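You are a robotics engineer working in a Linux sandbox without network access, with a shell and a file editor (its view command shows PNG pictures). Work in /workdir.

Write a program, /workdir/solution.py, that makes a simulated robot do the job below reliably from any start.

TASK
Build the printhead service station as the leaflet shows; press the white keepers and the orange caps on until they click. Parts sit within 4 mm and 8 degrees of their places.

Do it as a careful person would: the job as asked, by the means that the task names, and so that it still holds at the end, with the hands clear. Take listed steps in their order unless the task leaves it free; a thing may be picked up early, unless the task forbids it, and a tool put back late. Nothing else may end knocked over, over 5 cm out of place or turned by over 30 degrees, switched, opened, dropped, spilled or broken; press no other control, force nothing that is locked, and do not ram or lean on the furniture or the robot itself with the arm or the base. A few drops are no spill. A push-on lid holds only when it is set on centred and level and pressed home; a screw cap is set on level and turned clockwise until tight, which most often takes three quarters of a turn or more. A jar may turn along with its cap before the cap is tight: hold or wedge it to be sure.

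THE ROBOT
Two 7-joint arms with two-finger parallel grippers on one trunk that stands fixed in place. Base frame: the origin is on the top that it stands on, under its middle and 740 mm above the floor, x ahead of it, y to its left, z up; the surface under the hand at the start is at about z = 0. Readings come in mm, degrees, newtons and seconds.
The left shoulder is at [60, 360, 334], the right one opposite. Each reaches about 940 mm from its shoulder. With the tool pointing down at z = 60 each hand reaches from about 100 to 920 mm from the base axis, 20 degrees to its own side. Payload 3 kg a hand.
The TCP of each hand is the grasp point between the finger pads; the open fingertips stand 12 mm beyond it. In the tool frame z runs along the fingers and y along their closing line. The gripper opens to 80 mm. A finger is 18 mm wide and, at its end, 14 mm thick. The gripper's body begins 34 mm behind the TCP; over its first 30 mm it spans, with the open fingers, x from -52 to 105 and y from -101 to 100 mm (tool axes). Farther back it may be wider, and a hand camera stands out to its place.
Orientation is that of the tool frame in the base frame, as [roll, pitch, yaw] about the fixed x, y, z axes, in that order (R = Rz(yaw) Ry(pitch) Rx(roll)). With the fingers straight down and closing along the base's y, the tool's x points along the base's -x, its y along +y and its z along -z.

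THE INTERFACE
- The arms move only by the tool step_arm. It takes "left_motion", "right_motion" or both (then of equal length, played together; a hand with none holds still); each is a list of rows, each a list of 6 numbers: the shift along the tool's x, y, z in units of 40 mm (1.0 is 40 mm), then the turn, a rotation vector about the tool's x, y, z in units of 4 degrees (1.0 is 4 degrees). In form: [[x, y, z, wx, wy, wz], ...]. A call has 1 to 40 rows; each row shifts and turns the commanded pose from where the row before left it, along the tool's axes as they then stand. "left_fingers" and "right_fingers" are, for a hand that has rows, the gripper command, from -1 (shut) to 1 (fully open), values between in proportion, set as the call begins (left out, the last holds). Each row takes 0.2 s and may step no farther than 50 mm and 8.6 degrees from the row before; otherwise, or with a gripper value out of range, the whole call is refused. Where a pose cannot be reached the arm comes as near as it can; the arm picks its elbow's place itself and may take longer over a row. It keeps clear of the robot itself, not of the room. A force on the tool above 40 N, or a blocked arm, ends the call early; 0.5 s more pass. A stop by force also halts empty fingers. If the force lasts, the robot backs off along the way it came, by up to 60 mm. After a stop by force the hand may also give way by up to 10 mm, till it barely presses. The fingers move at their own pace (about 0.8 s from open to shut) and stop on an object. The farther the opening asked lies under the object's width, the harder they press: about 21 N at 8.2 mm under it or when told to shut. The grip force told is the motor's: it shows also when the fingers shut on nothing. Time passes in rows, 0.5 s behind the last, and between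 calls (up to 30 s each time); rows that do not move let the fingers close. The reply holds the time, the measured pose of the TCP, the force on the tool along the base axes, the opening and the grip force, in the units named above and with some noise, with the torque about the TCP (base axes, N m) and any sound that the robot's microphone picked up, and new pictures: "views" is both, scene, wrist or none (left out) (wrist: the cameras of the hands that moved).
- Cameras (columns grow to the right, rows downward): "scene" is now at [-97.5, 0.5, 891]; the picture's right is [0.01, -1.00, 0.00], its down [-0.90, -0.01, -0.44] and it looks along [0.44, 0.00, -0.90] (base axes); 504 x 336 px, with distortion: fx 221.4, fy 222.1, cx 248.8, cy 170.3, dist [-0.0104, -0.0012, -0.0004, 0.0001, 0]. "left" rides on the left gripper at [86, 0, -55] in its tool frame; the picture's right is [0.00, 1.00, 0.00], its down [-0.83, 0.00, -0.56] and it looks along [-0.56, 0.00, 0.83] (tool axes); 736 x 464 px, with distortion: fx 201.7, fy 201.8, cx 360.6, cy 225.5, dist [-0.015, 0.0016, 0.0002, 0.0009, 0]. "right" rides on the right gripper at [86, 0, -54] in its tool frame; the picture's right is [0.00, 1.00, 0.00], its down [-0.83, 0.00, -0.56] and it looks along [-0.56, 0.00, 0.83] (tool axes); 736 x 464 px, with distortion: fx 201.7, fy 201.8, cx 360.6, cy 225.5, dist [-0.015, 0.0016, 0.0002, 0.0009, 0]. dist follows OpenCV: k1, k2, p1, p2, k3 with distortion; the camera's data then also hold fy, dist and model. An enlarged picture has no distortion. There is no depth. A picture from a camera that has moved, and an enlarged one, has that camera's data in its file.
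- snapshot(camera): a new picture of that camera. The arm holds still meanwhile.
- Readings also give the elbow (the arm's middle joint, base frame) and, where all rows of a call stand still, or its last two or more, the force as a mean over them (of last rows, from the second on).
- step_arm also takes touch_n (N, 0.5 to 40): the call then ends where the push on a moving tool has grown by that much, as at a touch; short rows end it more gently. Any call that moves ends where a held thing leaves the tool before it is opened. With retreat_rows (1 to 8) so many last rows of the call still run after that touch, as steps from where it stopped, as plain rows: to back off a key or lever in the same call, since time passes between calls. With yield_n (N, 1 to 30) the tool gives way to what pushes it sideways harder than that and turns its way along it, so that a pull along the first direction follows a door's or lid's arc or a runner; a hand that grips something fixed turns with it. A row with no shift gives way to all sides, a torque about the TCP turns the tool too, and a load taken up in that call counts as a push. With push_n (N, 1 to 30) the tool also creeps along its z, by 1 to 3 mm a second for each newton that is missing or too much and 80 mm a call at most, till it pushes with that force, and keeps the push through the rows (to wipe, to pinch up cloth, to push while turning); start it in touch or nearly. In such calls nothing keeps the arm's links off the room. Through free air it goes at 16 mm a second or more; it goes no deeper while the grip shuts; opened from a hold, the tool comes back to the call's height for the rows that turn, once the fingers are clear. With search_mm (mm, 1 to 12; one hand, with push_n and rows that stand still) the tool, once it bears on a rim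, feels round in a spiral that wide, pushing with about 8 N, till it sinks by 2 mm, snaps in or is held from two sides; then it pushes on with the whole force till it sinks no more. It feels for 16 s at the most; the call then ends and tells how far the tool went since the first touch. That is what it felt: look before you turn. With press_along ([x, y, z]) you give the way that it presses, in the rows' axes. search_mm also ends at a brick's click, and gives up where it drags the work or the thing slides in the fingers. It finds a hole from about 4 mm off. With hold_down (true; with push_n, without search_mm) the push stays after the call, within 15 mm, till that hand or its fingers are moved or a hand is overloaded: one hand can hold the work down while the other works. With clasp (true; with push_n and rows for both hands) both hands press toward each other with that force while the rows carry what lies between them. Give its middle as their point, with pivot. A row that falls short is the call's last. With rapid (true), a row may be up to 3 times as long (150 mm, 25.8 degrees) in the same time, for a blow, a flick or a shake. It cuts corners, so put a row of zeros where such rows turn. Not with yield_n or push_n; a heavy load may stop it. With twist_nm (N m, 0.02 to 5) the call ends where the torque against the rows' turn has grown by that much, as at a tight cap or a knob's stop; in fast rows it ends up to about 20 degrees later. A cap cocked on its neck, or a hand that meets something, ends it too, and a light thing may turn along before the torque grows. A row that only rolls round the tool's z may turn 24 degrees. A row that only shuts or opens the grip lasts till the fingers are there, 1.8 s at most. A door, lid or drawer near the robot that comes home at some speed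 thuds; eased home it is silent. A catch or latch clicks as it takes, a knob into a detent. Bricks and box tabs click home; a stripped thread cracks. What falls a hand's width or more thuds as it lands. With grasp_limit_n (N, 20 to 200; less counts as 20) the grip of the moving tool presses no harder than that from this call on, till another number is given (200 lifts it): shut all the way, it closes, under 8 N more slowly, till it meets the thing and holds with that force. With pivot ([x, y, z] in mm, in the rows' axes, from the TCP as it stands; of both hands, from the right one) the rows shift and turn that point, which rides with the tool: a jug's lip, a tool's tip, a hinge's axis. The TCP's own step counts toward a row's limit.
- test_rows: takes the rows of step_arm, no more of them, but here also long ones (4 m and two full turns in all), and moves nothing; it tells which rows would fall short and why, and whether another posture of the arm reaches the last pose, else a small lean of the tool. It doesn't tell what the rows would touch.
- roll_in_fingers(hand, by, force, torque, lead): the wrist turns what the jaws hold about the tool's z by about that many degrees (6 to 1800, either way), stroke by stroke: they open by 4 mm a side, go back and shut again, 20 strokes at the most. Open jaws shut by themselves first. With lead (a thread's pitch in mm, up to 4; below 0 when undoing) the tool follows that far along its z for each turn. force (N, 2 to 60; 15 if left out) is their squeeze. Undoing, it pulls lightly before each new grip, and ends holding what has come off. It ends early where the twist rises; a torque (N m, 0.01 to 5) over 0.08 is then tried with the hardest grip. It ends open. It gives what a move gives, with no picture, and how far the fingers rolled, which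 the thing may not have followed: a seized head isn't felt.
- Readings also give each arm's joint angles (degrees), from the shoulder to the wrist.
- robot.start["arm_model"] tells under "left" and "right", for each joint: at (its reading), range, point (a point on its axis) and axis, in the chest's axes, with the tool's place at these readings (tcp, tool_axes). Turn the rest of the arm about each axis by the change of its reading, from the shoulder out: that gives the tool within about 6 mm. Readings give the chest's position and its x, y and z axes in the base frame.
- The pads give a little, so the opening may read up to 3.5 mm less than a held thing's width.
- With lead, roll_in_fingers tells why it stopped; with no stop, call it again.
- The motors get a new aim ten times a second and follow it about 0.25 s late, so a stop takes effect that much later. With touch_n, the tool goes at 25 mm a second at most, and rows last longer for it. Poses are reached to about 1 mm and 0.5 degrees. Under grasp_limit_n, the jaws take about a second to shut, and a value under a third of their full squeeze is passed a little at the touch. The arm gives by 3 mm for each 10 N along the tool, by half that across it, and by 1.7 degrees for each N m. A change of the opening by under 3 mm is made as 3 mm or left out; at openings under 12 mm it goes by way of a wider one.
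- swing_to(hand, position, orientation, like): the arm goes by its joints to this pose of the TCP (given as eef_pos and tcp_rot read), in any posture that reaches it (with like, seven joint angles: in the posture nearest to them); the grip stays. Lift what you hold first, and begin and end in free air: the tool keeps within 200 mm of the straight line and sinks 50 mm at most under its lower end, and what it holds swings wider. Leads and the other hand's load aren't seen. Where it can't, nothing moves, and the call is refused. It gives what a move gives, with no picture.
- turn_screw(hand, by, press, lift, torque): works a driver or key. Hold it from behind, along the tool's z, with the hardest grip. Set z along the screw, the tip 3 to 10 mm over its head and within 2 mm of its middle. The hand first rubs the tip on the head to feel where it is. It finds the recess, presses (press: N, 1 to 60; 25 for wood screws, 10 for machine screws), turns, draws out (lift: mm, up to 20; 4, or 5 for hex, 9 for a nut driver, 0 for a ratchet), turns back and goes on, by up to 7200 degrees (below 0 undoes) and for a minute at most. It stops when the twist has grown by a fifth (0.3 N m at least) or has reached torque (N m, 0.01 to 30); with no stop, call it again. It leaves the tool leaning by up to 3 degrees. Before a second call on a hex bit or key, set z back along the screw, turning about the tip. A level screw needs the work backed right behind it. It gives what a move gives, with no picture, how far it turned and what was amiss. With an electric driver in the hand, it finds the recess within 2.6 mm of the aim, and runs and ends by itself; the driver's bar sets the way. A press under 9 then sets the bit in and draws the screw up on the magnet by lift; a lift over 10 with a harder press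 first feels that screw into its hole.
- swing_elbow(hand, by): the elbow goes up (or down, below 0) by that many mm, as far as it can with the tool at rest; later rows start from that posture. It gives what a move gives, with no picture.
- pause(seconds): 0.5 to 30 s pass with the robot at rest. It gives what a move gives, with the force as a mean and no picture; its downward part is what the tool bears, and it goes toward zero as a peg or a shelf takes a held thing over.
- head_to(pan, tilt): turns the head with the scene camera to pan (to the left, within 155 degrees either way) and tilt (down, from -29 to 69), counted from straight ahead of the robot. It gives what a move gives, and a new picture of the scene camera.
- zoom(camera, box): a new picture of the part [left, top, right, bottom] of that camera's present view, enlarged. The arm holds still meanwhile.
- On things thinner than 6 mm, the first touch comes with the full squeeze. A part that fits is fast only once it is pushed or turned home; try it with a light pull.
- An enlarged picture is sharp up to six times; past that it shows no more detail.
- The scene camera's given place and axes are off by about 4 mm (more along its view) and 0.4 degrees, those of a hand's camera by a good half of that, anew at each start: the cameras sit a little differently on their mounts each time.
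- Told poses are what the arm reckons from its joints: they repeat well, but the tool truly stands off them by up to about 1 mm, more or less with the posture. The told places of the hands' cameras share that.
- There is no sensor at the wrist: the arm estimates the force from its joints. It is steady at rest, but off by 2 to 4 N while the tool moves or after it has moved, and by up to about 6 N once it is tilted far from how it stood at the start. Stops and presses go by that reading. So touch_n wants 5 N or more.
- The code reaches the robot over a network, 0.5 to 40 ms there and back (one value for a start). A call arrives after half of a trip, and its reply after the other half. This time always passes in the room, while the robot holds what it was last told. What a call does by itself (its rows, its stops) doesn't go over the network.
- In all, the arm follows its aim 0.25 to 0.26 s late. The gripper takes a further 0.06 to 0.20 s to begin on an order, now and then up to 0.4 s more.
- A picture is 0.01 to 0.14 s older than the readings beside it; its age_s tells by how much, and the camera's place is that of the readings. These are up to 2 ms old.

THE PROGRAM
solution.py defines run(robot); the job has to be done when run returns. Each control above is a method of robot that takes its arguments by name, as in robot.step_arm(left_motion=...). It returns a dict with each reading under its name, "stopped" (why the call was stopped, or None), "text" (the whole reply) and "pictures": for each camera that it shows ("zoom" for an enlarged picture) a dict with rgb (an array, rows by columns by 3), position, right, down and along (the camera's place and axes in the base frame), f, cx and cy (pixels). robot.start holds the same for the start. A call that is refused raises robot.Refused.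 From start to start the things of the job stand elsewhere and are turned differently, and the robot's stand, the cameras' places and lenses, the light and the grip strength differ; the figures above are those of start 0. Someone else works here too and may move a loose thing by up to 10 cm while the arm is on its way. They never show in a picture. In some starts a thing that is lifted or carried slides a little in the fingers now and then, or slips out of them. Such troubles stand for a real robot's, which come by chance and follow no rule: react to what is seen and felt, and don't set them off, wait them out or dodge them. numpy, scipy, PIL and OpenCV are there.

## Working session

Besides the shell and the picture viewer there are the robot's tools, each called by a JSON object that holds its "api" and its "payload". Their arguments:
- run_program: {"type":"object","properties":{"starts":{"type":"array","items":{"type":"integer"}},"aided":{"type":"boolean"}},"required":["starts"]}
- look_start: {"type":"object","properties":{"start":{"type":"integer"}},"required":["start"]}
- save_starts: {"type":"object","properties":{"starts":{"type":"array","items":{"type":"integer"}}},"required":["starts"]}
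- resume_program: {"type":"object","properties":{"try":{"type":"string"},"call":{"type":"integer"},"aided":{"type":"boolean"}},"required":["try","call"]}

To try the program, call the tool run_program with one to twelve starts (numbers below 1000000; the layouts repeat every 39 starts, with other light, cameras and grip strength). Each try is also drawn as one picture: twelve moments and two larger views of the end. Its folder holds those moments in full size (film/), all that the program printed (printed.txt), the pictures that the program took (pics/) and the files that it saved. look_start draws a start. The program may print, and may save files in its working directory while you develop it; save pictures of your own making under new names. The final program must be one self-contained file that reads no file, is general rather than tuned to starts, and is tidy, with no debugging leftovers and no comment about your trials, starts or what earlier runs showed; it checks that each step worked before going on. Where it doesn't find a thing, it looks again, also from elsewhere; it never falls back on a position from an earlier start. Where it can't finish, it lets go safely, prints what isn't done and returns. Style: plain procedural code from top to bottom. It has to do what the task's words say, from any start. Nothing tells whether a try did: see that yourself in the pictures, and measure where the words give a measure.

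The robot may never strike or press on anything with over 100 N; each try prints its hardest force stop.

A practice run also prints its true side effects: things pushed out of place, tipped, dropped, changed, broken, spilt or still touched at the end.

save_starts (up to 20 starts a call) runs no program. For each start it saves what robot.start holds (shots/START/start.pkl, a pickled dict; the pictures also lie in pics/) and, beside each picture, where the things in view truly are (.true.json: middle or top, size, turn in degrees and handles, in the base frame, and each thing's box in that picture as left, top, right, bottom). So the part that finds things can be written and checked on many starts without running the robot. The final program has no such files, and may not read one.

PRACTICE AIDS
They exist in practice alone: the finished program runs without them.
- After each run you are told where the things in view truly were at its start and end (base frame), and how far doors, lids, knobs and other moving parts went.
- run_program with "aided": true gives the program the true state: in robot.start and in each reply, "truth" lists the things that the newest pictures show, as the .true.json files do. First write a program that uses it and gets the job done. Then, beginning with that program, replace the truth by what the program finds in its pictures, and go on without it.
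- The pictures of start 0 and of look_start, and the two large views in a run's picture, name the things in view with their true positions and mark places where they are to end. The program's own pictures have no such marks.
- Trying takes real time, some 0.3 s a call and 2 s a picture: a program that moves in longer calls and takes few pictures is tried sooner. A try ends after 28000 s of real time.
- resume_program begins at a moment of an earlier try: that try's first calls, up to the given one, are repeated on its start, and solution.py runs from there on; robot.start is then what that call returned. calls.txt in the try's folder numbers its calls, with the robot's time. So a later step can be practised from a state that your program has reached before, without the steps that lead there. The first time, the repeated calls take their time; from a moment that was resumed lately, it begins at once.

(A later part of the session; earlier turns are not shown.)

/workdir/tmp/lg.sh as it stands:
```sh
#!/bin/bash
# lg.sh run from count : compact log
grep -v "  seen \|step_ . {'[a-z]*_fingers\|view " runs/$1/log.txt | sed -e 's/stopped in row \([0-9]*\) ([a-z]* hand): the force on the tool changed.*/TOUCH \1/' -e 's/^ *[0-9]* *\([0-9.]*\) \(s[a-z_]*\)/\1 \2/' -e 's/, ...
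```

```bash
cd /workdir; ls runs/031_start23/film; W=200 tmp/lg.sh 031_start23 13 12; cat tmp/crop.py | head -8; python3 -c "
import cv2; print(cv2.imread('/workdir/runs/031_start23/film/'+sorted(__import__('os').listdir('/workdir/runs/031_start23/film'))[0]).shape)"
```

```text
00_0s.png
01_5s.png
02_11s.png
03_11s.png
04_16s.png
05_23s.png
06_52s.png
07_58s.png
08_66s.png
09_66s.png
10_72s.png
11_76s.png
52.1 swing l [429.5 520.2 330.1] F [-0.3 -0.9 -0.3] w 80.1 [-19 -25 -4 145 -2 60 -2]
54.3 swing r [232.0 -504.6 91.9] F [-1.1 0.3 -0.1] w 80.1 [-42 15 0 148 3 75 1]
58.2 step_ r [172.5 -444.7 38.6] F [-2.6 -0.4 2.6] w 0.0 
60.2 step_ r {'touch_n': 6} [167.1 -439.4 32.8] F [-0.7 -0.9 3.2] w 0.0 TOUCH 8
65.6 step_ r {'push_n': 6 'press_along': [-0.848048096156426 -1.2246467991473532e-16 0.5299192642332049]} [217.1 -469.5 20.0] F [-5.3 1.9 5.0] w 0.0 
68.2 step_ r [300.0 -552.0 90.8] F [-2.1 0.9 0.9] w 0.0 
 EXP expected [ 206.84 -457.3 6.5 ] -139.93280496939903 4.4602819391815555e-21
71.8 swing r [319.3 -522.4 96.4] F [-1.1 -1.6 -1.0] w 0.0 [-20 7 -11 150 0 57 -2]
 EXP found [ 220.31 -491.35 6.5 ] 43.811882698632104 6.079031698002761e-21
76.2 swing r [429.8 -520.0 330.8] F [0.9 -1.1 -2.0] w 80.1 [-19 -25 -4 145 -2 60 -2]
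 END
exec(open('/workdir/devlib.py').read())
# crop.py run name half n... : crops round the true place of things so named
run,name,half=sys.argv[1],sys.argv[2],float(sys.argv[3]); out=[]
for n in sys.argv[4:]:
    v=load_view(f'runs/{run}/v{int(n):03d}.pkl')
    for t in v['truth']:
        if name in t['name'] and (t['tilt']>45 or len(sys.argv)>20):
            c=project(v,np.array(t['centre'],float)); r=half*v['f']/apply(inverse(v['eye']),np.array(t['centre'],float))[2]
(400, 640, 3)
```

```bash
cd /workdir; ls; wc -l src/*.py; cat build.sh
```

```text
__pycache__
ba.py
ba2.py
build.sh
dev_shapes.py
devaid.py
devcollect.py
devlib.py
devtail.py
devtruth.py
fingcal.py
mont.py
ortho.py
pics
runs
shots
solution.py
src
start0
tmp
xl.py
  176 src/a_geom.py
  100 src/a_parts.py
  211 src/b_arm.py
  134 src/c_edges.py
  151 src/d_move.py
  410 src/e_find.py
  227 src/f_plan.py
  425 src/g_job.py
 1834 total
#!/bin/bash
# build.sh [extra dev files...] -> solution.py
cd /workdir; cat src/*.py "$@" > solution.py; python3 -m py_compile solution.py
```

```bash
cd /workdir; cat src/a_geom.py src/a_parts.py src/b_arm.py
```

```text
"""Builds the printhead service station with the two arms, guided by the hand cameras."""

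import itertools

import cv2
import numpy as np
from scipy.sparse.csgraph import dijkstra
from scipy.spatial import ConvexHull
from scipy.spatial.transform import Rotation
from scipy.stats import theilslopes

HANDS = ("left", "right")
RANDOM = np.random.default_rng(0)
UP = np.array([0.0, 0.0, 1.0])


# ---------------------------------------------------------------- poses (4 x 4, mm and degrees)


def shift(x=0.0, y=0.0, z=0.0):
    pose = np.eye(4)
    pose[:3, 3] = x, y, z
    return pose


def spin(x=0.0, y=0.0, z=0.0):
    pose = np.eye(4)
    pose[:3, :3] = cv2.Rodrigues(np.radians([x, y, z]))[0]
    return pose


def frame(axes, position):
    pose = shift(*position)
    pose[:3, :3] = Rotation.from_matrix(np.transpose(axes)).as_matrix()
    return pose


def pointing_down(heading, tilt=0.0):
    """A tool orientation: the camera's side faces the heading, and a positive tilt lifts that side."""
    return spin(z=heading) @ spin(x=180) @ spin(y=tilt)


def inverse(pose):
    return np.linalg.inv(pose)


def apply(pose, points):
    points = np.asarray(points, float)
    moved = points @ np.swapaxes(pose[..., :3, :3], -1, -2)
    return moved + (pose[..., :3, 3] if points.ndim == 1 else pose[..., None, :3, 3])


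def nudged(pose, step):
    """The pose shifted by step[:3] and turned about its own origin by step[3:], in the outer axes."""
    result = spin(*step[3:]) @ pose
    result[:3, 3] = pose[:3, 3] + step[:3]
    return result


def step_between(first, second):
    turn = Rotation.from_matrix(second[:3, :3] @ first[:3, :3].T).as_rotvec(degrees=True)
    return np.r_[second[:3, 3] - first[:3, 3], turn]


def near(first, second, mm, degrees):
    step = step_between(first, second)
    return np.linalg.norm(step[:3]) < mm and np.linalg.norm(step[3:]) < degrees


def heading_of(vector):
    return np.degrees(np.arctan2(vector[1], vector[0]))


def unit(vectors):
    return vectors / np.maximum(np.linalg.norm(vectors, axis=-1, keepdims=True), 1e-9)


def turn_onto(vector, target):
    """The least turn that carries a vector onto a unit vector less than a right angle away."""
    axis = np.cross(unit(vector), target)
    return np.degrees(np.arcsin(np.linalg.norm(axis))) * unit(axis)


# ---------------------------------------------------------------- blocks, for keeping clear of things

CUBE = np.array(list(itertools.product((-1, 1), repeat=3)), float)


def block(x0, x1, y0, y1, z0, z1):
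    """A block, as the matrix that maps CUBE onto it."""
    return shift((x0 + x1) / 2, (y0 + y1) / 2, (z0 + z1) / 2) @ np.diag([(x1 - x0) / 2, (y1 - y0) / 2, (z1 - z0) / 2, 1])


def drum(x, y, radius, height, sides=8):
    half = radius * np.tan(np.pi / sides)
    return [shift(x, y) @ spin(z=turn) @ block(-radius, radius, -half, half, 0, height) for turn in np.arange(0, 180, 360 / sides)]


def point_gaps(points, blocks):
    """The distance from each point to the nearest block."""
    half = np.linalg.norm(blocks[:, :3, :3], axis=1)
    local = apply(inverse(blocks), points.reshape(-1, 3))
    outside = np.maximum(np.abs(local) - 1, 0) * half[:, None]
    return np.sqrt((outside ** 2).sum(axis=2).min(axis=0)).reshape(points.shape[:-1])


def block_gaps(first, second):
    """For each of the first blocks, the least gap to the second ones along a separating axis."""
    one, other = np.broadcast_arrays(first[:, None, :3].swapaxes(-1, -2), second[None, :, :3].swapaxes(-1, -2))
    crossed = np.cross(one[:, :, :3, None], other[:, :, None, :3]).reshape(len(first), len(second), 9, 3) + 1e-6
    axes = unit(np.concatenate([one[:, :, :3], other[:, :, :3], crossed], axis=2)).swapaxes(-1, -2)
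    apart = np.abs((one[:, :, 3:] - other[:, :, 3:]) @ axes)[:, :, 0]
    return (apart - np.abs(one[:, :, :3] @ axes).sum(axis=2) - np.abs(other[:, :, :3] @ axes).sum(axis=2)).max(axis=2).min(axis=1)


def lowest(blocks):
    return apply(blocks, CUBE)[..., 2].min()


# ---------------------------------------------------------------- shapes of convex solids, for seeing things


def layers(*rectangles, at=(0, 0)):
    """Corners of a solid through level rectangles, each given as (length, width, height)."""
    return [(at[0] + i * length / 2, at[1] + j * width / 2, z)
            for length, width, z in rectangles for i in (-1, 1) for j in (-1, 1)]


def discs(*circles, at=(0, 0)):
    """Corners of a round solid through level circles, each given as (radius, height)."""
    return [(at[0] + r * np.cos(a), at[1] + r * np.sin(a), z)
            for r, z in circles for a in np.radians(np.arange(0, 360, 15))]


def walls(length, width, thick, low, high, chamfer, at=(0, 0)):
    """Four mitred walls round an opening, chamfered at the mouth."""
    profile = [(0, low), (thick, low), (thick, high), (chamfer, high), (0, high - chamfer)]
    corners = [(-1, -1), (1, -1), (1, 1), (-1, 1), (-1, -1)]
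    return [[(at[0] + i * (length / 2 + out), at[1] + j * (width / 2 + out), z) for i, j in ends for out, z in profile]
            for ends in zip(corners, corners[1:])]


def ring(inner, outer, low, high, at=(0, 0)):
    angles = np.radians(np.arange(0, 361, 20))
    return [[(at[0] + r * np.cos(a), at[1] + r * np.sin(a), z) for a in ends for r in (inner, outer) for z in (low, high)]
            for ends in zip(angles, angles[1:])]


def make_shape(solids):
    points, planes, starts, edges, normals = [], [], [], [], []
    for corners in solids:
        hull = ConvexHull(np.array(corners, float))
        faces, face_of = np.unique(hull.equations.round(4) + 0.0, axis=0, return_inverse=True)
        for triangle, others in enumerate(hull.neighbors):
            for k, other in enumerate(others):
                if triangle < other and face_of[triangle] != face_of[other]:
                    edges.append(np.delete(hull.simplices[triangle], k) + len(points))
                    normals.append(hull.equations[[triangle, other], :3])
        starts.append(len(planes))
        planes.extend(faces)
        points.extend(corners)
    return dict(solids=[np.array(s, float) for s in solids], points=np.array(points, float), planes=np.array(planes),
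                starts=np.array(starts), edges=np.array(edges), normals=np.array(normals))


def cast(shape, pose, origin, rays):
    """How far each ray runs before it meets the shape (inf if it misses), and the face's normal there."""
    planes, starts = shape["planes"].astype(np.float32), shape["starts"]
    slope = (rays @ pose[:3, :3]).astype(np.float32) @ planes[:, :3].T
    slope[slope == 0] = 1e-9
    run = -(planes[:, :3] @ apply(inverse(pose), origin) + planes[:, 3]).astype(np.float32) / slope
    entering = np.where(slope < 0, run, -np.inf)
    enter = np.maximum.reduceat(entering, starts, axis=1)
    leave = np.minimum.reduceat(np.where(slope > 0, run, np.inf), starts, axis=1)
    depth = np.where((enter < leave) & (enter > 0), enter, np.inf).min(axis=1)
    return depth, planes[np.argmax(entering == depth[:, None], axis=1), :3]


# ---------------------------------------------------------------- the parts, each with its origin under its middle

FLOOR = 5.8
WELL, POSTS, WIPER_POCKETS = (-86, 0), ((0, 0), (96, 0)), ((-36, -16), (-36, 16))
CAP_POCKETS = (-28.5, -9.5, 9.5, 28.5)
POST_TIPS = np.array([block(x - 3, x + 3, -3, 3, 39, 42) for x, _ in POSTS])
RIMS = [block(-19.9, 116, -39.9, -37.2, 5.6, 14.5), block(-19.9, 116, 37.2, 39.9, 5.6, 14.5),
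        block(113.2, 116, -37.2, 37.2, 5.6, 14.5)]


def make_kind(colour, size, solids, hold=0.0, blocks=None, is_round=False):
    """hold is the height at which the finger pads take the upright part."""
    whole = block(-size[0] / 2, size[0] / 2, -size[1] / 2, size[1] / 2, 0, size[2])
    return dict(colour=colour, size=np.array(size, float), shape=make_shape(solids), hold=hold,
                blocks=np.array(blocks or [whole]), round=is_round)


KINDS = {
    "chassis": make_kind(
        "black", (232, 80, 42),
        [layers((200, 50, 0), (200, 50, 2.8)), layers((231.7, 79.8, 2.8), (231.7, 79.8, 5.6)),
         *apply(np.array(RIMS), CUBE), *walls(36.8, 52.8, 3, 5.6, 20, 1.5, WELL),
         *(wall for at in WIPER_POCKETS for wall in walls(12.6, 24.6, 3, 5.6, 15, 1.2, at)),
         *(discs((3, 5.6), (3, 40.5), (1.8, 42), at=at) for at in POSTS)],
        blocks=[block(-116, 116, -40, 40, 0, 6), *RIMS, block(-107.4, -64.6, -29.4, 29.4, 0, 20),
                block(-45.3, -26.7, -31.3, 31.3, 0, 15), *(block(x - 3, x + 3, -3, 3, 0, 42) for x, _ in POSTS)]),
    "pad": make_kind("pale", (36, 52, 28), [layers((34.3, 50.3, 0), (36, 52, 0.85), (36, 52, 27), (34, 50, 28))], 22.5),
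    "hood": make_kind(
        "grey", (49, 65, 34),
        [*walls(43.6, 59.6, 2.6, 0, 34, 0.01), *(layers((43.6, 3, 30), (43.6, 3, 34), at=(0, y)) for y in range(-20, 21, 10))], 23),
    "spring": make_kind("grey", (12, 12, 20), [discs((5.4, 0), (6, 0.8), (6, 19.2), (5.4, 20))], 16, is_round=True),
    "wiper": make_kind(
        "green", (12, 24, 31),
        [layers((10.5, 22.5, 0), (12, 24, 0.75), (12, 24, 21)), layers((3.2, 22, 21), (1.4, 22, 31))], 20.5,
        blocks=[block(-6, 6, -12, 12, 0, 21), block(-1.6, 1.6, -11, 11, 21, 31)]),
    "sled": make_kind(
        "blue", (115, 36, 11),
        [layers((78, 36, 0), (78, 36, 6)), *(wall for x in CAP_POCKETS for wall in walls(13.6, 28.6, 3, 6, 11, 1.2, (x, 0))),
         *ring(3.35, 9.5, 0, 5.5, (-48, 0)), *ring(3.35, 9.5, 0, 5.5, (48, 0))], 7,
        blocks=[block(-39, 39, -18, 18, 0, 11), block(-57.5, 57.5, -9.5, 9.5, 0, 5.5)]),
    "keeper": make_kind("pale", (14, 14, 14), [discs((7, 0), (7, 13), (6, 14))], 12, is_round=True),
    "cap": make_kind(
        "orange", (13, 28, 18), [layers((11.4, 26.4, 0), (13, 28, 0.8), (13, 28, 15)), *walls(8.2, 23.2, 2.4, 15, 18, 1)], 13),
}

# The leaflet's steps: each part with its seat in the chassis's frame.
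STEPS = [("pad", shift(*WELL, FLOOR)), ("hood", shift(*WELL, FLOOR)),
         *(("spring", shift(*at, FLOOR)) for at in POSTS), *(("wiper", shift(*at, FLOOR)) for at in WIPER_POCKETS),
         ("sled", shift(48, 0, FLOOR + 20)), *(("keeper", shift(*at, FLOOR + 26)) for at in POSTS),
         *(("cap", shift(48 + x, 0, FLOOR + 26)) for x in CAP_POCKETS)]

# How a part can rest, give or take half a turn about the upright.
RESTS = [spin(), spin(x=180), spin(y=90), spin(y=-90), spin(x=90), spin(x=-90)]


def resting(kind, turn, x=0.0, y=0.0, level=0.0):
    """The pose of a part that is turned so, with its middle over (x, y) and its lowest point on the level."""
    middle = apply(turn, [0, 0, KINDS[kind]["size"][2] / 2])
    return shift(x - middle[0], y - middle[1], level - apply(turn, KINDS[kind]["shape"]["points"])[:, 2].min()) @ turn


def middle_of(thing):
    return apply(thing["pose"], [0, 0, KINDS[thing["kind"]]["size"][2] / 2])


def blocks_of(thing):
    return thing["pose"] @ KINDS[thing["kind"]]["blocks"]


def corners_of(thing):
    return apply(blocks_of(thing), CUBE).reshape(-1, 3)


# ---------------------------------------------------------------- the robot's own build

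MOUNT = shift(85.55, 0, -54.2) @ spin(z=90) @ spin(x=-34.23)
PALM = [block(-24, 24, -101, 101, -45, -34), block(-32, 32, -103, 103, -105, -42), block(-52, -28, -40, 40, -90, -38),
        block(30, 88, -35, 35, -105, -47), block(88, 98, -35, 35, -105, -51), block(98, 106, -35, 35, -105, -60)]
FINGER = [block(-9, 9, 0, 14.5, -7, 12), shift(0, 15.5, -5.9) @ spin(x=31) @ block(-10.5, 10.5, -8, 0, -22, 0),
          block(-11.5, 11.5, 8, 27.5, -35, -22)]
FEET = (60, -360), (60, 360)
STAND = [*drum(0, 0, 48, 88), block(-140, 72, -27, 27, 88, 110), shift(0, 0, 108) @ spin(y=-8) @ block(-22, 18, -16, 16, 0, 800),
         *(piece for x, y in FEET for piece in
           (*drum(x, y, 72, 140), block(-95, 76, y - 94, y + 94, 0, 22), block(-95, 60, y - 72, y + 72, 0, 105)))]
# Where the arms must not go: close to their feet, and round the back of the mast.
KEEP_OUT = [*(piece for foot in FEET for piece in drum(*foot, 99, 155, 16)), shift(0, 0, 108) @ spin(y=-8) @ block(-600, 0, -10, 10, 0, 800)]

# Sharp edges of one finger, as pairs of ends (x, y out from the pad's face, z in the tool frame).
FINGER_LINES = np.array([
    [(8.93, 9.36, -5.87), (8.83, 9.41, 7.76)], [(7.14, 9.76, 11.01), (7.1, -0.49, 10.79)],
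    [(-8.69, 8.06, -5.68), (-8.8, 0.1, -5.41)], [(-8.8, 0.1, -5.41), (-8.66, -0.04, 0.66)],
    [(8.74, 7.97, -6.01), (-7.51, 7.97, -6.04)], [(8.77, 14.41, -5.89), (8.79, 14.29, 7.6)],
    [(8.82, 15.93, -6.18), (10.14, 23.25, -19.19)], [(-8.83, 8.22, -6.64), (-10.06, 15.01, -18.12)],
    [(7.2, 14.46, 11.0), (7.38, 10.5, 10.89)]])


def hand_blocks(opening):
    return np.array([spin(z=side) @ shift(y=opening / 2) @ piece for side in (0, 180) for piece in FINGER] + PALM)


# ---------------------------------------------------------------- the arms' kinematics


def read_arm(reading, hand):
    """The arm's joint axes in the base frame and balls that cover its links, in the posture that the model is told for."""
    model, chest = reading["arm_model"][hand], frame(reading["chest axes"], reading["chest position"])
    point, axis = apply(chest, model["point"]), unit(np.array(model["axis"]) @ chest[:3, :3].T)
    tool = chest @ frame(model["tool_axes"], model["tcp"])
    shoulder, elbow, wrist = point[1], point[3], point[4]
    forearm = axis[4] * np.sign(axis[4] @ (elbow - wrist))
    bulge = -np.sign(shoulder[1]) * 85 * axis[5]
    balls = [*((0, shoulder - [0, 0, drop], 57) for drop in (60, 120, 180)),
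             *((0, shoulder + aside * axis[1], 56) for aside in (-73, 0, 73)),
             *((2, shoulder + part * (point[2] - shoulder), 57) for part in (0.3, 0.55, 0.8)),
             *((2, elbow + aside * axis[3], 57) for aside in (-55, 55)),
             *((4, wrist + up * forearm, 56) for up in (200, 260, 320)),
             *((4, wrist + up * forearm + bulge, radius) for up, radius in ((0, 47), (65, 42), (130, 38))),
             (5, wrist, 53), *((5, apply(tool, [0, 0, z]), 47) for z in (-240, -195)),
             (6, apply(tool, [0, 0, -145]), 48), *((6, apply(tool, [x, 0, -125]), 30) for x in (-55, 55)),
             *((6, apply(tool, [0, y, -68]), 36) for y in (-72, -36, 0, 36, 72)),
             (6, apply(tool, [75, 0, -75]), 34), (6, apply(tool, [-32, 0, -60]), 28),
             *((6, apply(tool, [0, y, -8]), 22) for y in (-45, 0, 45))]
    link, centre, radius = (np.array(column) for column in zip(*balls))
    limits = np.array(model["range"])
    limits[5, 0] = 3  # the wrist is never bent backwards
    return dict(at=np.array(model["at"]), range=limits, point=point, axis=axis, tool=tool,
                link=link, centre=np.c_[centre, np.ones(len(link))], radius=radius, in_hand=np.arange(len(link)) >= len(link) - 10)


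def joint_motion(arm, joint, radians):
    cross = np.cross(np.eye(3), arm["axis"][joint])
    angle = np.asarray(radians)[..., None, None]
    motion = np.zeros(angle.shape[:-2] + (4, 4)) + np.eye(4)
    motion[..., :3, :3] += np.sin(angle) * cross + (1 - np.cos(angle)) * cross @ cross
    motion[..., :3, 3] = arm["point"][joint] - motion[..., :3, :3] @ arm["point"][joint]
    return motion


def link_motions(arm, postures):
    """How each of the seven links has moved from the model's posture."""
    turns = np.radians(postures - arm["at"])
    motions = itertools.accumulate((joint_motion(arm, k, turns[..., k]) for k in range(7)), np.matmul)
    return np.stack(list(motions), axis=-3)


def tool_in(arm, postures):
    return link_motions(arm, postures)[..., 6, :, :] @ arm["tool"]


def angle_about(axis, first, second):
    return np.arctan2(np.cross(first, second) @ axis, (first * second).sum(-1) - (first @ axis) * (second @ axis))


def two_turns(outer, inner, first, second, branch):
    """The turns about two square axes, the inner one first, that carry one vector onto the other."""
    with np.errstate(invalid="ignore"):
        aside = branch * np.sqrt((first ** 2).sum(-1) - (second @ outer) ** 2 - (first @ inner) ** 2)
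    between = np.outer(second @ outer, outer) + np.outer(first @ inner, inner) + np.outer(aside, np.cross(outer, inner))
    return angle_about(outer, between, second), angle_about(inner, first, between)


def postures_for(arm, tool):
    """Joint angles within range that give this tool pose, for the last joint in steps of three degrees."""
    point, axis = arm["point"], arm["axis"]
    last = np.radians(np.arange(*arm["range"][6], 3.0) - arm["at"][6])
    q7, wrist_branch, shoulder_branch = (grid.ravel() for grid in np.meshgrid(last, (-1, 1), (-1, 1)))
    sixth = tool @ inverse(arm["tool"]) @ joint_motion(arm, 6, -q7)
    shoulder = apply(inverse(sixth), point[1]) - point[4]
    upper, fore = (v - (v @ axis[3]) * axis[3] for v in (point[1] - point[3], point[4] - point[3]))
    with np.errstate(invalid="ignore"):
        inside = np.arccos((upper @ upper + fore @ fore - (shoulder ** 2).sum(-1)) / (2 * np.linalg.norm(upper) * np.linalg.norm(fore)))
    q4 = angle_about(axis[3], fore, upper) - inside
    q5, q6 = two_turns(axis[4], axis[5], shoulder, apply(joint_motion(arm, 3, -q4), point[1]) - point[4], wrist_branch)
    third = (sixth @ joint_motion(arm, 5, -q6) @ joint_motion(arm, 4, -q5) @ joint_motion(arm, 3, -q4))[:, :3, :3]
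    q1, q2 = two_turns(axis[0], axis[1], np.tile(axis[2], (len(q7), 1)), third @ axis[2], shoulder_branch)
    rest = (joint_motion(arm, 1, -q2) @ joint_motion(arm, 0, -q1))[:, :3, :3] @ third
    q3 = angle_about(axis[2], axis[3], rest @ axis[3])
    middle = arm["range"].mean(axis=1)
    postures = (np.degrees(np.stack([q1, q2, q3, q4, q5, q6, q7], axis=1)) + arm["at"] - middle + 180) % 360 - 180 + middle
    return postures[joint_room(arm, postures) > 0]


def joint_room(arm, postures):
    return np.minimum(postures - arm["range"][:, 0], arm["range"][:, 1] - postures).min(axis=-1)


def ball_centres(arm, postures):
    return np.einsum("...bij,bj->...bi", link_motions(arm, postures)[..., arm["link"], :3, :], arm["centre"])


def posture_of(world, hand):
    return np.array(world["now"][hand + "_joint angles"])


def tool_of(world, hand):
    pose = shift(*world["now"][hand + "_eef_pos"])
    pose[:3, :3] = Rotation.from_euler("xyz", world["now"][hand + "_tcp_rot"], degrees=True).as_matrix()
    return pose


def other_hand(hand):
    return HANDS[hand == "left"]


def side_of(hand):
    return 1 if hand == "left" else -1


# ---------------------------------------------------------------- keeping clear


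def obstacles(world, without=None):
    things = [blocks_of(thing) for thing in world["things"] if thing is not without and thing is not world["held"]]
    return np.concatenate([STAND, KEEP_OUT, world["room"], *things])


def clearance(world, hand, postures, blocks, with_hand=True):
    """The least gap in each posture between the arm and the bench, the blocks, its own foot and the other arm."""
    arm, other = world["arms"][hand], world["arms"][other_hand(hand)]
    centres, radius = ball_centres(arm, postures), arm["radius"]
    loose = (arm["link"] > 0) & (with_hand | ~arm["in_hand"])
    room = np.minimum(point_gaps(centres[:, loose], blocks), centres[:, loose, 2]) - radius[loose]
    front, foot = arm["link"] > 3, arm["link"] == 0
    own = np.linalg.norm(centres[:, front, None] - centres[:, None, foot], axis=3) - radius[front, None] - radius[foot]
    beside = ball_centres(other, world["other posture"][hand])
    mutual = np.linalg.norm(centres[:, :, None] - beside, axis=3) - radius[:, None] - other["radius"] - 15
    return np.minimum(room.min(axis=1), np.minimum(own.min(axis=(1, 2)), mutual.min(axis=(1, 2))))


def strain(world, hand, postures, blocks):
    """How awkward each posture is: little room to things and to the joints' ends, a twisted arm."""
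    gap, room = clearance(world, hand, postures, blocks, with_hand=False), joint_room(world["arms"][hand], postures)
    cost = 150 / np.maximum(gap + 5, 1) + 80 / (room + 2) + np.abs(postures) @ [0.02, 0.01, 0.04, 0, 0.03, 0, 0]
    return np.where((gap > 2) & (room > 1.5), cost, np.inf)


def stances(world, hand, tool, opening, blocks, back=0 * UP):
    """Postures, so far back from the tool pose, from which the arm can come straight to it, with their costs."""
    arm, pieces = world["arms"][hand], tool @ hand_blocks(opening)
    gaps = block_gaps(pieces, blocks)
    if gaps.min() < 0.3 or lowest(pieces) < 0.5 or block_gaps(shift(*back) @ pieces, blocks).min() < min(gaps.min(), 4):
        return np.zeros((0, 7)), np.zeros(0)
    low, high = postures_for(arm, tool), postures_for(arm, shift(*back) @ tool)
    if not len(low) or not len(high):
        return np.zeros((0, 7)), np.zeros(0)
    apart = np.linalg.norm(high[:, None] - low, axis=2)
    below = np.argmin(apart, axis=1)
    costs = (strain(world, hand, high, blocks) + strain(world, hand, low, blocks)[below]) / 2 + 0.2 * apart.min(axis=1)
    usable = np.isfinite(costs) & (apart.min(axis=1) < 10 + 0.7 * back[2])
    for posture in world["unreached"][hand]:
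        usable &= np.abs(high - posture).max(axis=1) > 12
    return high[usable], costs[usable] + 40 / (gaps[:6].min() + 1) + 80 / (gaps[6:].min() + 1)


def best_stance(choices, start):
    postures, costs = choices
    if not len(costs):
        return np.inf, None
    costs = costs + 0.04 * np.abs(postures - start).max(axis=1)
    return costs.min(), postures[np.argmin(costs)]


def swing_is_clear(world, hand, first, second, blocks, margin):
    way = np.linspace(first, second, int(np.abs(second - first).max() / 3) + 3)
    tools = tool_in(world["arms"][hand], way)
    places = tools[:, :3, 3]
    stray = np.linalg.norm(places - np.linspace(places[0], places[-1], len(way)), axis=1).max()
    floor = min(places[0, 2], places[-1, 2])
    if stray > 160 or places[:, 2].min() < max(floor - 30, min(floor - 3, 90)):
        return False
    gaps = clearance(world, hand, way, blocks)
    if world["held"]:
        carried = apply(tools @ world["held"]["hold"]["grip"], corners_of(dict(world["held"], pose=shift())))
        gaps = np.minimum(gaps, np.minimum(point_gaps(carried, blocks), carried[..., 2]).min(axis=1))
    return gaps.min() >= min(margin, gaps[0] - 1, gaps[-1] - 1)


def plan_swings(world, hand, goal, barred):
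    """Postures on a clear way to the goal, each reached from the one before by an even turn of all joints."""
    arm, blocks, start = world["arms"][hand], obstacles(world), posture_of(world, hand)
    nodes, verdicts = [start, goal, world["other posture"][other_hand(hand)], *world["trail"][hand][-5:-1]], {}
    for rise, spread, margin in ((50, 12, 18), (130, 20, 14), (220, 30, 10), (300, 30, 8), (90, 45, 8), (170, 45, 6)):
        for end, way in itertools.product((start, goal), (UP, np.array([1, 0, 0.3]))):
            aside = postures_for(arm, shift(*rise * way) @ tool_in(arm, end))
            gaps = clearance(world, hand, aside, blocks) if len(aside) else np.zeros(0)
            nodes += sorted(aside[gaps > 4], key=lambda posture: np.linalg.norm(posture - end))[:1]
            nodes += list(RANDOM.permutation(aside[gaps > 25])[:6 * (rise > 50)])
        tries = start + RANDOM.random((400, 1)) * (goal - start) + RANDOM.normal(0, spread, (400, 7))
        tries = tries[(joint_room(arm, tries) > 3) & (tool_in(arm, tries)[:, 2, 3] > 110)]
        nodes += list(tries[clearance(world, hand, tries, blocks) > 25][:25]) if len(tries) else []
        lengths = 40 + np.linalg.norm((np.array(nodes)[:, None] - nodes) * [1, 1.5, 1, 1.5, 0.7, 1, 0.3], axis=2)
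        verdicts = {pair: True for pair, clear in verdicts.items() if clear}
        for _ in range(250):
            before = dijkstra(lengths, indices=1, return_predecessors=True)[1]
            if before[0] < 0:
                break
            route = [0]
            while route[-1] != 1:
                route.append(before[route[-1]])
            for pair in zip(route, route[1:]):
                first, second = nodes[pair[0]], nodes[pair[1]]
                refused = any(np.abs(np.r_[first, second] - swing).max() < 3 for swing in barred)
                if not verdicts.get(pair) and (refused or not swing_is_clear(world, hand, first, second, blocks, margin)):
                    lengths[pair], lengths[pair[::-1]] = 0, 0
                    break
                verdicts[pair] = True
            else:
                return [nodes[k] for k in route[1:]]
    return None
```

```bash
cd /workdir; cat src/c_edges.py src/d_move.py
```

```text
# ---------------------------------------------------------------- fitting shapes to the edges in pictures

EDGE_STEP = 0.35


def project(view, points):
    seen = apply(inverse(view["eye"]), points)
    return view["f"] * seen[..., :2] / np.maximum(seen[..., 2:], 1.0) + view["centre"]


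def rays_through(view, pixels):
    flat = (np.asarray(pixels, float) - view["centre"]) / view["f"]
    return unit(np.concatenate([flat, np.ones_like(flat[..., :1])], axis=-1) @ view["eye"][:3, :3].T)


def on_level(view, pixels, height):
    rays, eye = rays_through(view, pixels), view["eye"][:3, 3]
    return eye + rays * (height - eye[2]) / np.minimum(rays[..., 2:], -1e-3)


def in_picture(view, pixels, border):
    rows, columns = view["rgb"].shape[:2]
    return ((pixels >= border) & (pixels <= np.array([columns, rows]) - 1 - border)).all(axis=-1)


def across(view, points, directions):
    along = unit(project(view, points + 0.01 * unit(directions)) - project(view, points))
    return along[:, ::-1] * [1, -1]


def sample(image, pixels):
    pixels = pixels.astype(np.float32)
    return cv2.remap(image, pixels[..., 0], pixels[..., 1], cv2.INTER_LINEAR, borderMode=cv2.BORDER_REPLICATE)


def visible_edges(view, shape, pose, others):
    """Points (in the shape's frame) on those of its edges that show past the other shapes, with their directions."""
    eye = view["eye"][:3, 3]
    ends = shape["points"][shape["edges"]]
    facing = np.einsum("eij,ej->ei", shape["normals"], apply(inverse(pose), eye) - ends[:, 0]) > 0
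    sharp = np.einsum("ej,ej->e", shape["normals"][:, 0], shape["normals"][:, 1]) < 0.9
    ends = ends[(facing[:, 0] != facing[:, 1]) | (facing[:, 0] & sharp)]
    length = np.linalg.norm(np.diff(project(view, apply(pose, ends)), axis=1)[:, 0], axis=1)
    counts = np.clip(np.ceil(length / np.clip(length.sum() / 150, 3, 9)), 1, 150).astype(int)
    directions = np.repeat(ends[:, 1] - ends[:, 0], counts, axis=0)
    part = np.concatenate([(np.arange(n) + 0.5) / n for n in counts])
    points = np.repeat(ends[:, 0], counts, axis=0) + part[:, None] * directions
    keep = in_picture(view, project(view, apply(pose, points)), 4)
    points, directions = points[keep], directions[keep]
    placed = apply(pose, points)
    pixels, normals = project(view, placed), across(view, placed, directions @ pose[:3, :3].T)
    distance = np.linalg.norm(placed - eye, axis=1)
    (one, one_normal), (two, two_normal) = (cast(shape, pose, eye, rays_through(view, pixels + side * normals))
                                            for side in (-0.3, 0.3))
    slack = 0.3 + 2 * distance / view["f"]
    folded = (np.einsum("ij,ij->i", one_normal, two_normal) < 0.9) & (np.minimum(one, two) > distance - slack)
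    stepped = (np.maximum(one, two) > distance + 2 * slack) & (np.minimum(one, two) > distance - slack - 2)
    keep = folded | stepped
    for other, other_pose in others:
        for side in (-3, 3):
            keep &= cast(other, other_pose, eye, rays_through(view, pixels + side * normals))[0] > distance - 0.5
    return points[keep], directions[keep]


def edge_candidates(view, pixels, normals, reach):
    """Offsets and clearness (0 to 1) of the picture's edges along each normal."""
    offsets = np.arange(-reach - 2.0, reach + 3.0)
    line = pixels[:, None] + offsets[None, :, None] * normals[:, None]
    tangent = (normals[:, ::-1] * [1, -1])[:, None]
    profile = sum(sample(view["tone"], line + k * tangent) for k in (-2, 0, 2)) / 3
    slope = np.linalg.norm(profile[:, 2:] - profile[:, :-2], axis=2)
    before, middle, after = slope[:, :-2], slope[:, 1:-1], slope[:, 2:]
    bend = np.minimum(before - 2 * middle + after, -1e-6)
    clear = np.where((middle > before) & (middle >= after), middle ** 3 / (middle ** 3 + EDGE_STEP ** 3), 0.0)
    return offsets[2:-2] + np.clip(0.5 * (before - after) / bend, -1, 1), clear * np.sqrt(np.minimum(middle / (4 * EDGE_STEP), 1))


def edge_terms(views, edges_in, pose, spread):
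    """For the model's edge points: how a step of the pose moves them, and the picture's edges near them."""
    found = []
    for view in views:
        points, directions = edges_in(view, pose)
        if len(points):
            pixels, normals = project(view, apply(pose, points)), across(view, apply(pose, points), directions @ pose[:3, :3].T)
            slopes = [((project(view, apply(nudged(pose, step), points)) - pixels) * normals).sum(axis=1) / 0.01
                      for step in 0.01 * np.eye(6)]
            found.append((view, pixels, normals, np.transpose(slopes)))
    if not found:
        return None
    slopes = np.concatenate([entry[3] for entry in found])
    reach = int(np.clip(2.5 * np.linalg.norm(slopes * spread, axis=1).max(), 6, 90))
    offsets, clear = zip(*(edge_candidates(*entry[:3], reach) for entry in found))
    return slopes, np.concatenate(offsets), np.concatenate(clear)


def search_step(slopes, clear, spread):
    """The step, of many tried within the spread, that brings the most model points onto edges."""
    reach = clear.shape[1] // 2
    blur = max(1.2, reach / 14)
    kernel = np.exp(-0.5 * (np.subtract.outer(np.arange(2 * reach + 1), np.arange(2 * reach + 1)) / blur) ** 2)
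    chosen = np.arange(0, len(slopes), len(slopes) // 300 + 1)
    support = np.pad((clear[chosen, :, None] * kernel).max(axis=1), ((0, 0), (1, 1)))
    steps = RANDOM.normal(0, 1, (5000, 6))
    columns = np.clip(np.rint(steps * spread @ slopes[chosen].T).astype(int) + reach + 1, 0, 2 * reach + 2)
    scores = support[np.arange(len(chosen)), columns].mean(axis=1) - 0.002 * (steps ** 2).sum(axis=1)
    return steps[np.argmax(scores)] * spread, blur


def fit_edges(views, edges_in, start, spread):
    """The pose near the start whose edges best match the pictures, and the share of its edges that were found."""
    pose, spread, share = start, np.array(spread, float), 0.0
    for stage in range(3):
        terms = edge_terms(views, edges_in, pose, spread * (stage == 0))
        if terms is None:
            return start, 0.0
        slopes, offsets, clear = terms
        step, blur = search_step(slopes, clear, spread) if stage == 0 else (np.zeros(6), 1.2)
        for width in (1.5 * blur, blur, blur, 1.5, 1.0):
            weights = clear * np.exp(-0.5 * ((offsets - (slopes @ step)[:, None]) / width) ** 2)
            support = weights.sum(axis=1)
            targets = (weights * offsets).sum(axis=1) / np.maximum(support, 1e-9)
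            trust = support / (support + 0.15)
            weighted = slopes.T * trust / (3 * width) ** 2
            step = np.linalg.solve(weighted @ slopes + np.diag(spread ** -2.0),
                                   weighted @ targets - step_between(start, pose) / spread ** 2)
            share = trust.mean()
        pose = nudged(pose, step)
    return pose, share


def fit_shape(view, shape, start, spread, others):
    return fit_edges([view], lambda seen, pose: visible_edges(seen, shape, pose, others), start, spread)


# ---------------------------------------------------------------- moving and looking


def call(world, method, **arguments):
    reply = getattr(world["robot"], method)(**arguments)
    world["now"].update(reply)
    world["clicks"] += "snap" in reply["text"]
    return reply


def rows_between(start, goal, stride):
    step = step_between(start, goal)
    count = int(np.ceil(max(np.linalg.norm(step[:3]) / stride, np.linalg.norm(step[3:]) / 6, 1)))
    return [np.r_[step[:3] @ axes / 40 / count, step[3:] @ axes / 4 / count].tolist()
            for axes in (nudged(start, step * k / count)[:3, :3] for k in range(count))]


def in_reach(world, hand, goal):
    rows = rows_between(world["aim"][hand], goal, 25)[:40]
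    return "fall short" not in world["robot"].test_rows(**{hand + "_motion": rows})["text"]


def glide(world, hand, goal, stride=25.0, **options):
    """Moves the tool straight to the goal; tells whether it got there."""
    rows = rows_between(world["aim"][hand], goal, stride)
    for first in range(0, len(rows), 40):
        if call(world, "step_arm", **{hand + "_motion": rows[first:first + 40]}, **options)["stopped"]:
            break
    arrived = not world["now"]["stopped"] and near(tool_of(world, hand), goal, 4, 2)
    world["aim"][hand] = goal if arrived else tool_of(world, hand)
    return arrived


def set_fingers(world, hand, opening, **options):
    command = float(np.clip(opening / 40 - 1, -1, 1))
    call(world, "step_arm", **{hand + "_motion": [[0.0] * 6] * 3, hand + "_fingers": command}, **options)


def open_wide(world, hand):
    if world["now"][hand + "_width"] < 75:
        set_fingers(world, hand, 80)


def stands_as(world, hand, posture):
    """Whether the arm's links are about where the posture has them."""
    now, wanted = ball_centres(world["arms"][hand], np.array([posture_of(world, hand), posture]))
    return np.linalg.norm(now - wanted, axis=1).max() < 50


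def swing(world, hand, goal):
    """Brings the arm to the posture by a clear way; tells whether it got there."""
    arm, barred = world["arms"][hand], []
    for _ in range(6):
        route = plan_swings(world, hand, goal, barred) if sum((swung[7:] == goal).all() for swung in barred) < 3 else None
        if route is None:
            break
        for posture in route:
            tool = tool_in(arm, posture)
            angles = Rotation.from_matrix(tool[:3, :3]).as_euler("xyz", degrees=True)
            try:
                call(world, "swing_to", hand=hand, position=tool[:3, 3].tolist(), orientation=angles.tolist(), like=posture.tolist())
            except world["robot"].Refused:
                barred.append(np.r_[posture_of(world, hand), posture])
                break
            if world["now"]["stopped"]:
                world["aim"][hand] = tool_of(world, hand)
                return False
            world["aim"][hand] = tool
            world["trail"][hand].append(posture)
            if not stands_as(world, hand, posture):
                break
        else:
            return True
    world["unreached"][hand].append(goal)
    return False


def swing_to_pose(world, hand, tool):
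    choices = stances(world, hand, tool, 80, obstacles(world))
    posture = best_stance(choices, posture_of(world, hand))[1]
    return posture is not None and swing(world, hand, posture)


def parking_posture(arm, hand):
    postures = postures_for(arm, shift(430, 520 * side_of(hand), 330) @ pointing_down(180 + 20 * side_of(hand)))
    return postures[np.argmin(np.abs(postures[:, [0, 2, 4]]).sum(axis=1))]


def is_parked(world, hand):
    return stands_as(world, hand, world["other posture"][other_hand(hand)])


def park(world, hand):
    """Puts the arm aside, where it leaves the bench to the other one."""
    return is_parked(world, hand) or swing(world, hand, world["other posture"][other_hand(hand)])


def enlarge(world, hand, box):
    picture = call(world, "zoom", camera=hand, box=[float(edge) for edge in box])["pictures"]["zoom"]
    tool = frame([picture["right"], picture["down"], picture["along"]], picture["position"]) @ inverse(MOUNT)
    tool[:3, 3] = (tool[:3, 3] + world["now"][hand + "_eef_pos"]) / 2
    return dict(rgb=picture["rgb"], tone=cv2.GaussianBlur(np.sqrt(picture["rgb"].astype(np.float32) + 4), (0, 0), 0.9),
                hand=hand, tool=tool, eye=tool @ world["mount"][hand], f=picture["f"],
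                centre=np.array([picture["cx"], picture["cy"]]), opening=world["now"][hand + "_width"],
                postures={each: posture_of(world, each) for each in HANDS})


def look(world, hand, points, margin):
    """An enlarged picture from the hand's camera that holds the points, with a margin in mm round them."""
    lens = world["robot"].start["pictures"][hand]
    whole = np.array(lens["rgb"].shape[1::-1], float)
    camera = dict(eye=tool_of(world, hand) @ world["mount"][hand], f=lens["f"], centre=np.array([lens["cx"], lens["cy"]]))
    pixels = project(camera, (np.reshape(points, (-1, 1, 3)) + margin * np.r_[np.eye(3), -np.eye(3)]).reshape(-1, 3))
    half = whole / 2 * np.clip((np.ptp(pixels, axis=0) / whole).max(), 1 / 6, 0.7)
    middle = np.clip((pixels.min(axis=0) + pixels.max(axis=0)) / 2, half, whole - half)
    return enlarge(world, hand, np.r_[middle - half, middle + half])


def finger_edges(view, pose):
    """Points on the fingers' sharp edges, in the frame of the camera as it should sit."""
    lines = np.concatenate([(FINGER_LINES + [0, view["opening"] / 2, 0]) * [1, side, 1] for side in (-1, 1)])
    lines = apply(inverse(MOUNT), lines)
    points = np.concatenate([np.linspace(first, second, 16)[1:-1] for first, second in lines])
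    keep = in_picture(view, project(view, apply(pose, points)), 5)
    return points[keep], np.repeat(lines[:, 1] - lines[:, 0], 14, axis=0)[keep]


def calibrate_camera(world, hand):
    """Finds how the camera sits on its mount from where it sees the open fingers; tells whether they were found."""
    views = [dict(look(world, hand, apply(tool_of(world, hand), [0, side * 48, -3]), 19), eye=MOUNT) for side in (-1, 1)]
    pose, share = fit_edges(views, finger_edges, MOUNT, [2.5, 2.5, 2.5, 0.25, 0.25, 0.25])
    world["mount"][hand] = MOUNT @ inverse(pose) @ MOUNT
    note('calibrated', step_between(MOUNT, world['mount'][hand]), share)
    return share > 0.7


def make_world(robot):
    arms = {hand: read_arm(robot.start, hand) for hand in HANDS}
    world = dict(robot=robot, now=dict(robot.start), arms=arms, things=[], held=None, mount=dict.fromkeys(HANDS, MOUNT),
                 room=leaflet_blocks(shift(445), 700), bench=(-700, 700), mishaps=0, clicks=0, dismissed=[], stale=True, dragged=False)
    world["bench tint"], world["trail"], world["unreached"] = {}, {hand: [] for hand in HANDS}, {hand: [] for hand in HANDS}
    world["aim"] = {hand: tool_of(world, hand) for hand in HANDS}
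    world["other posture"] = {other_hand(hand): parking_posture(arms[hand], hand) for hand in HANDS}
    return world


def leaflet_blocks(foot, width):
    """The leaning leaflet, from the middle of its lower edge, and the wall behind it."""
    return foot @ np.array([spin(y=35) @ block(0, 60, -width / 2, width / 2, 0, 330), block(195, 300, -1500, 1500, 0, 1500)])
```

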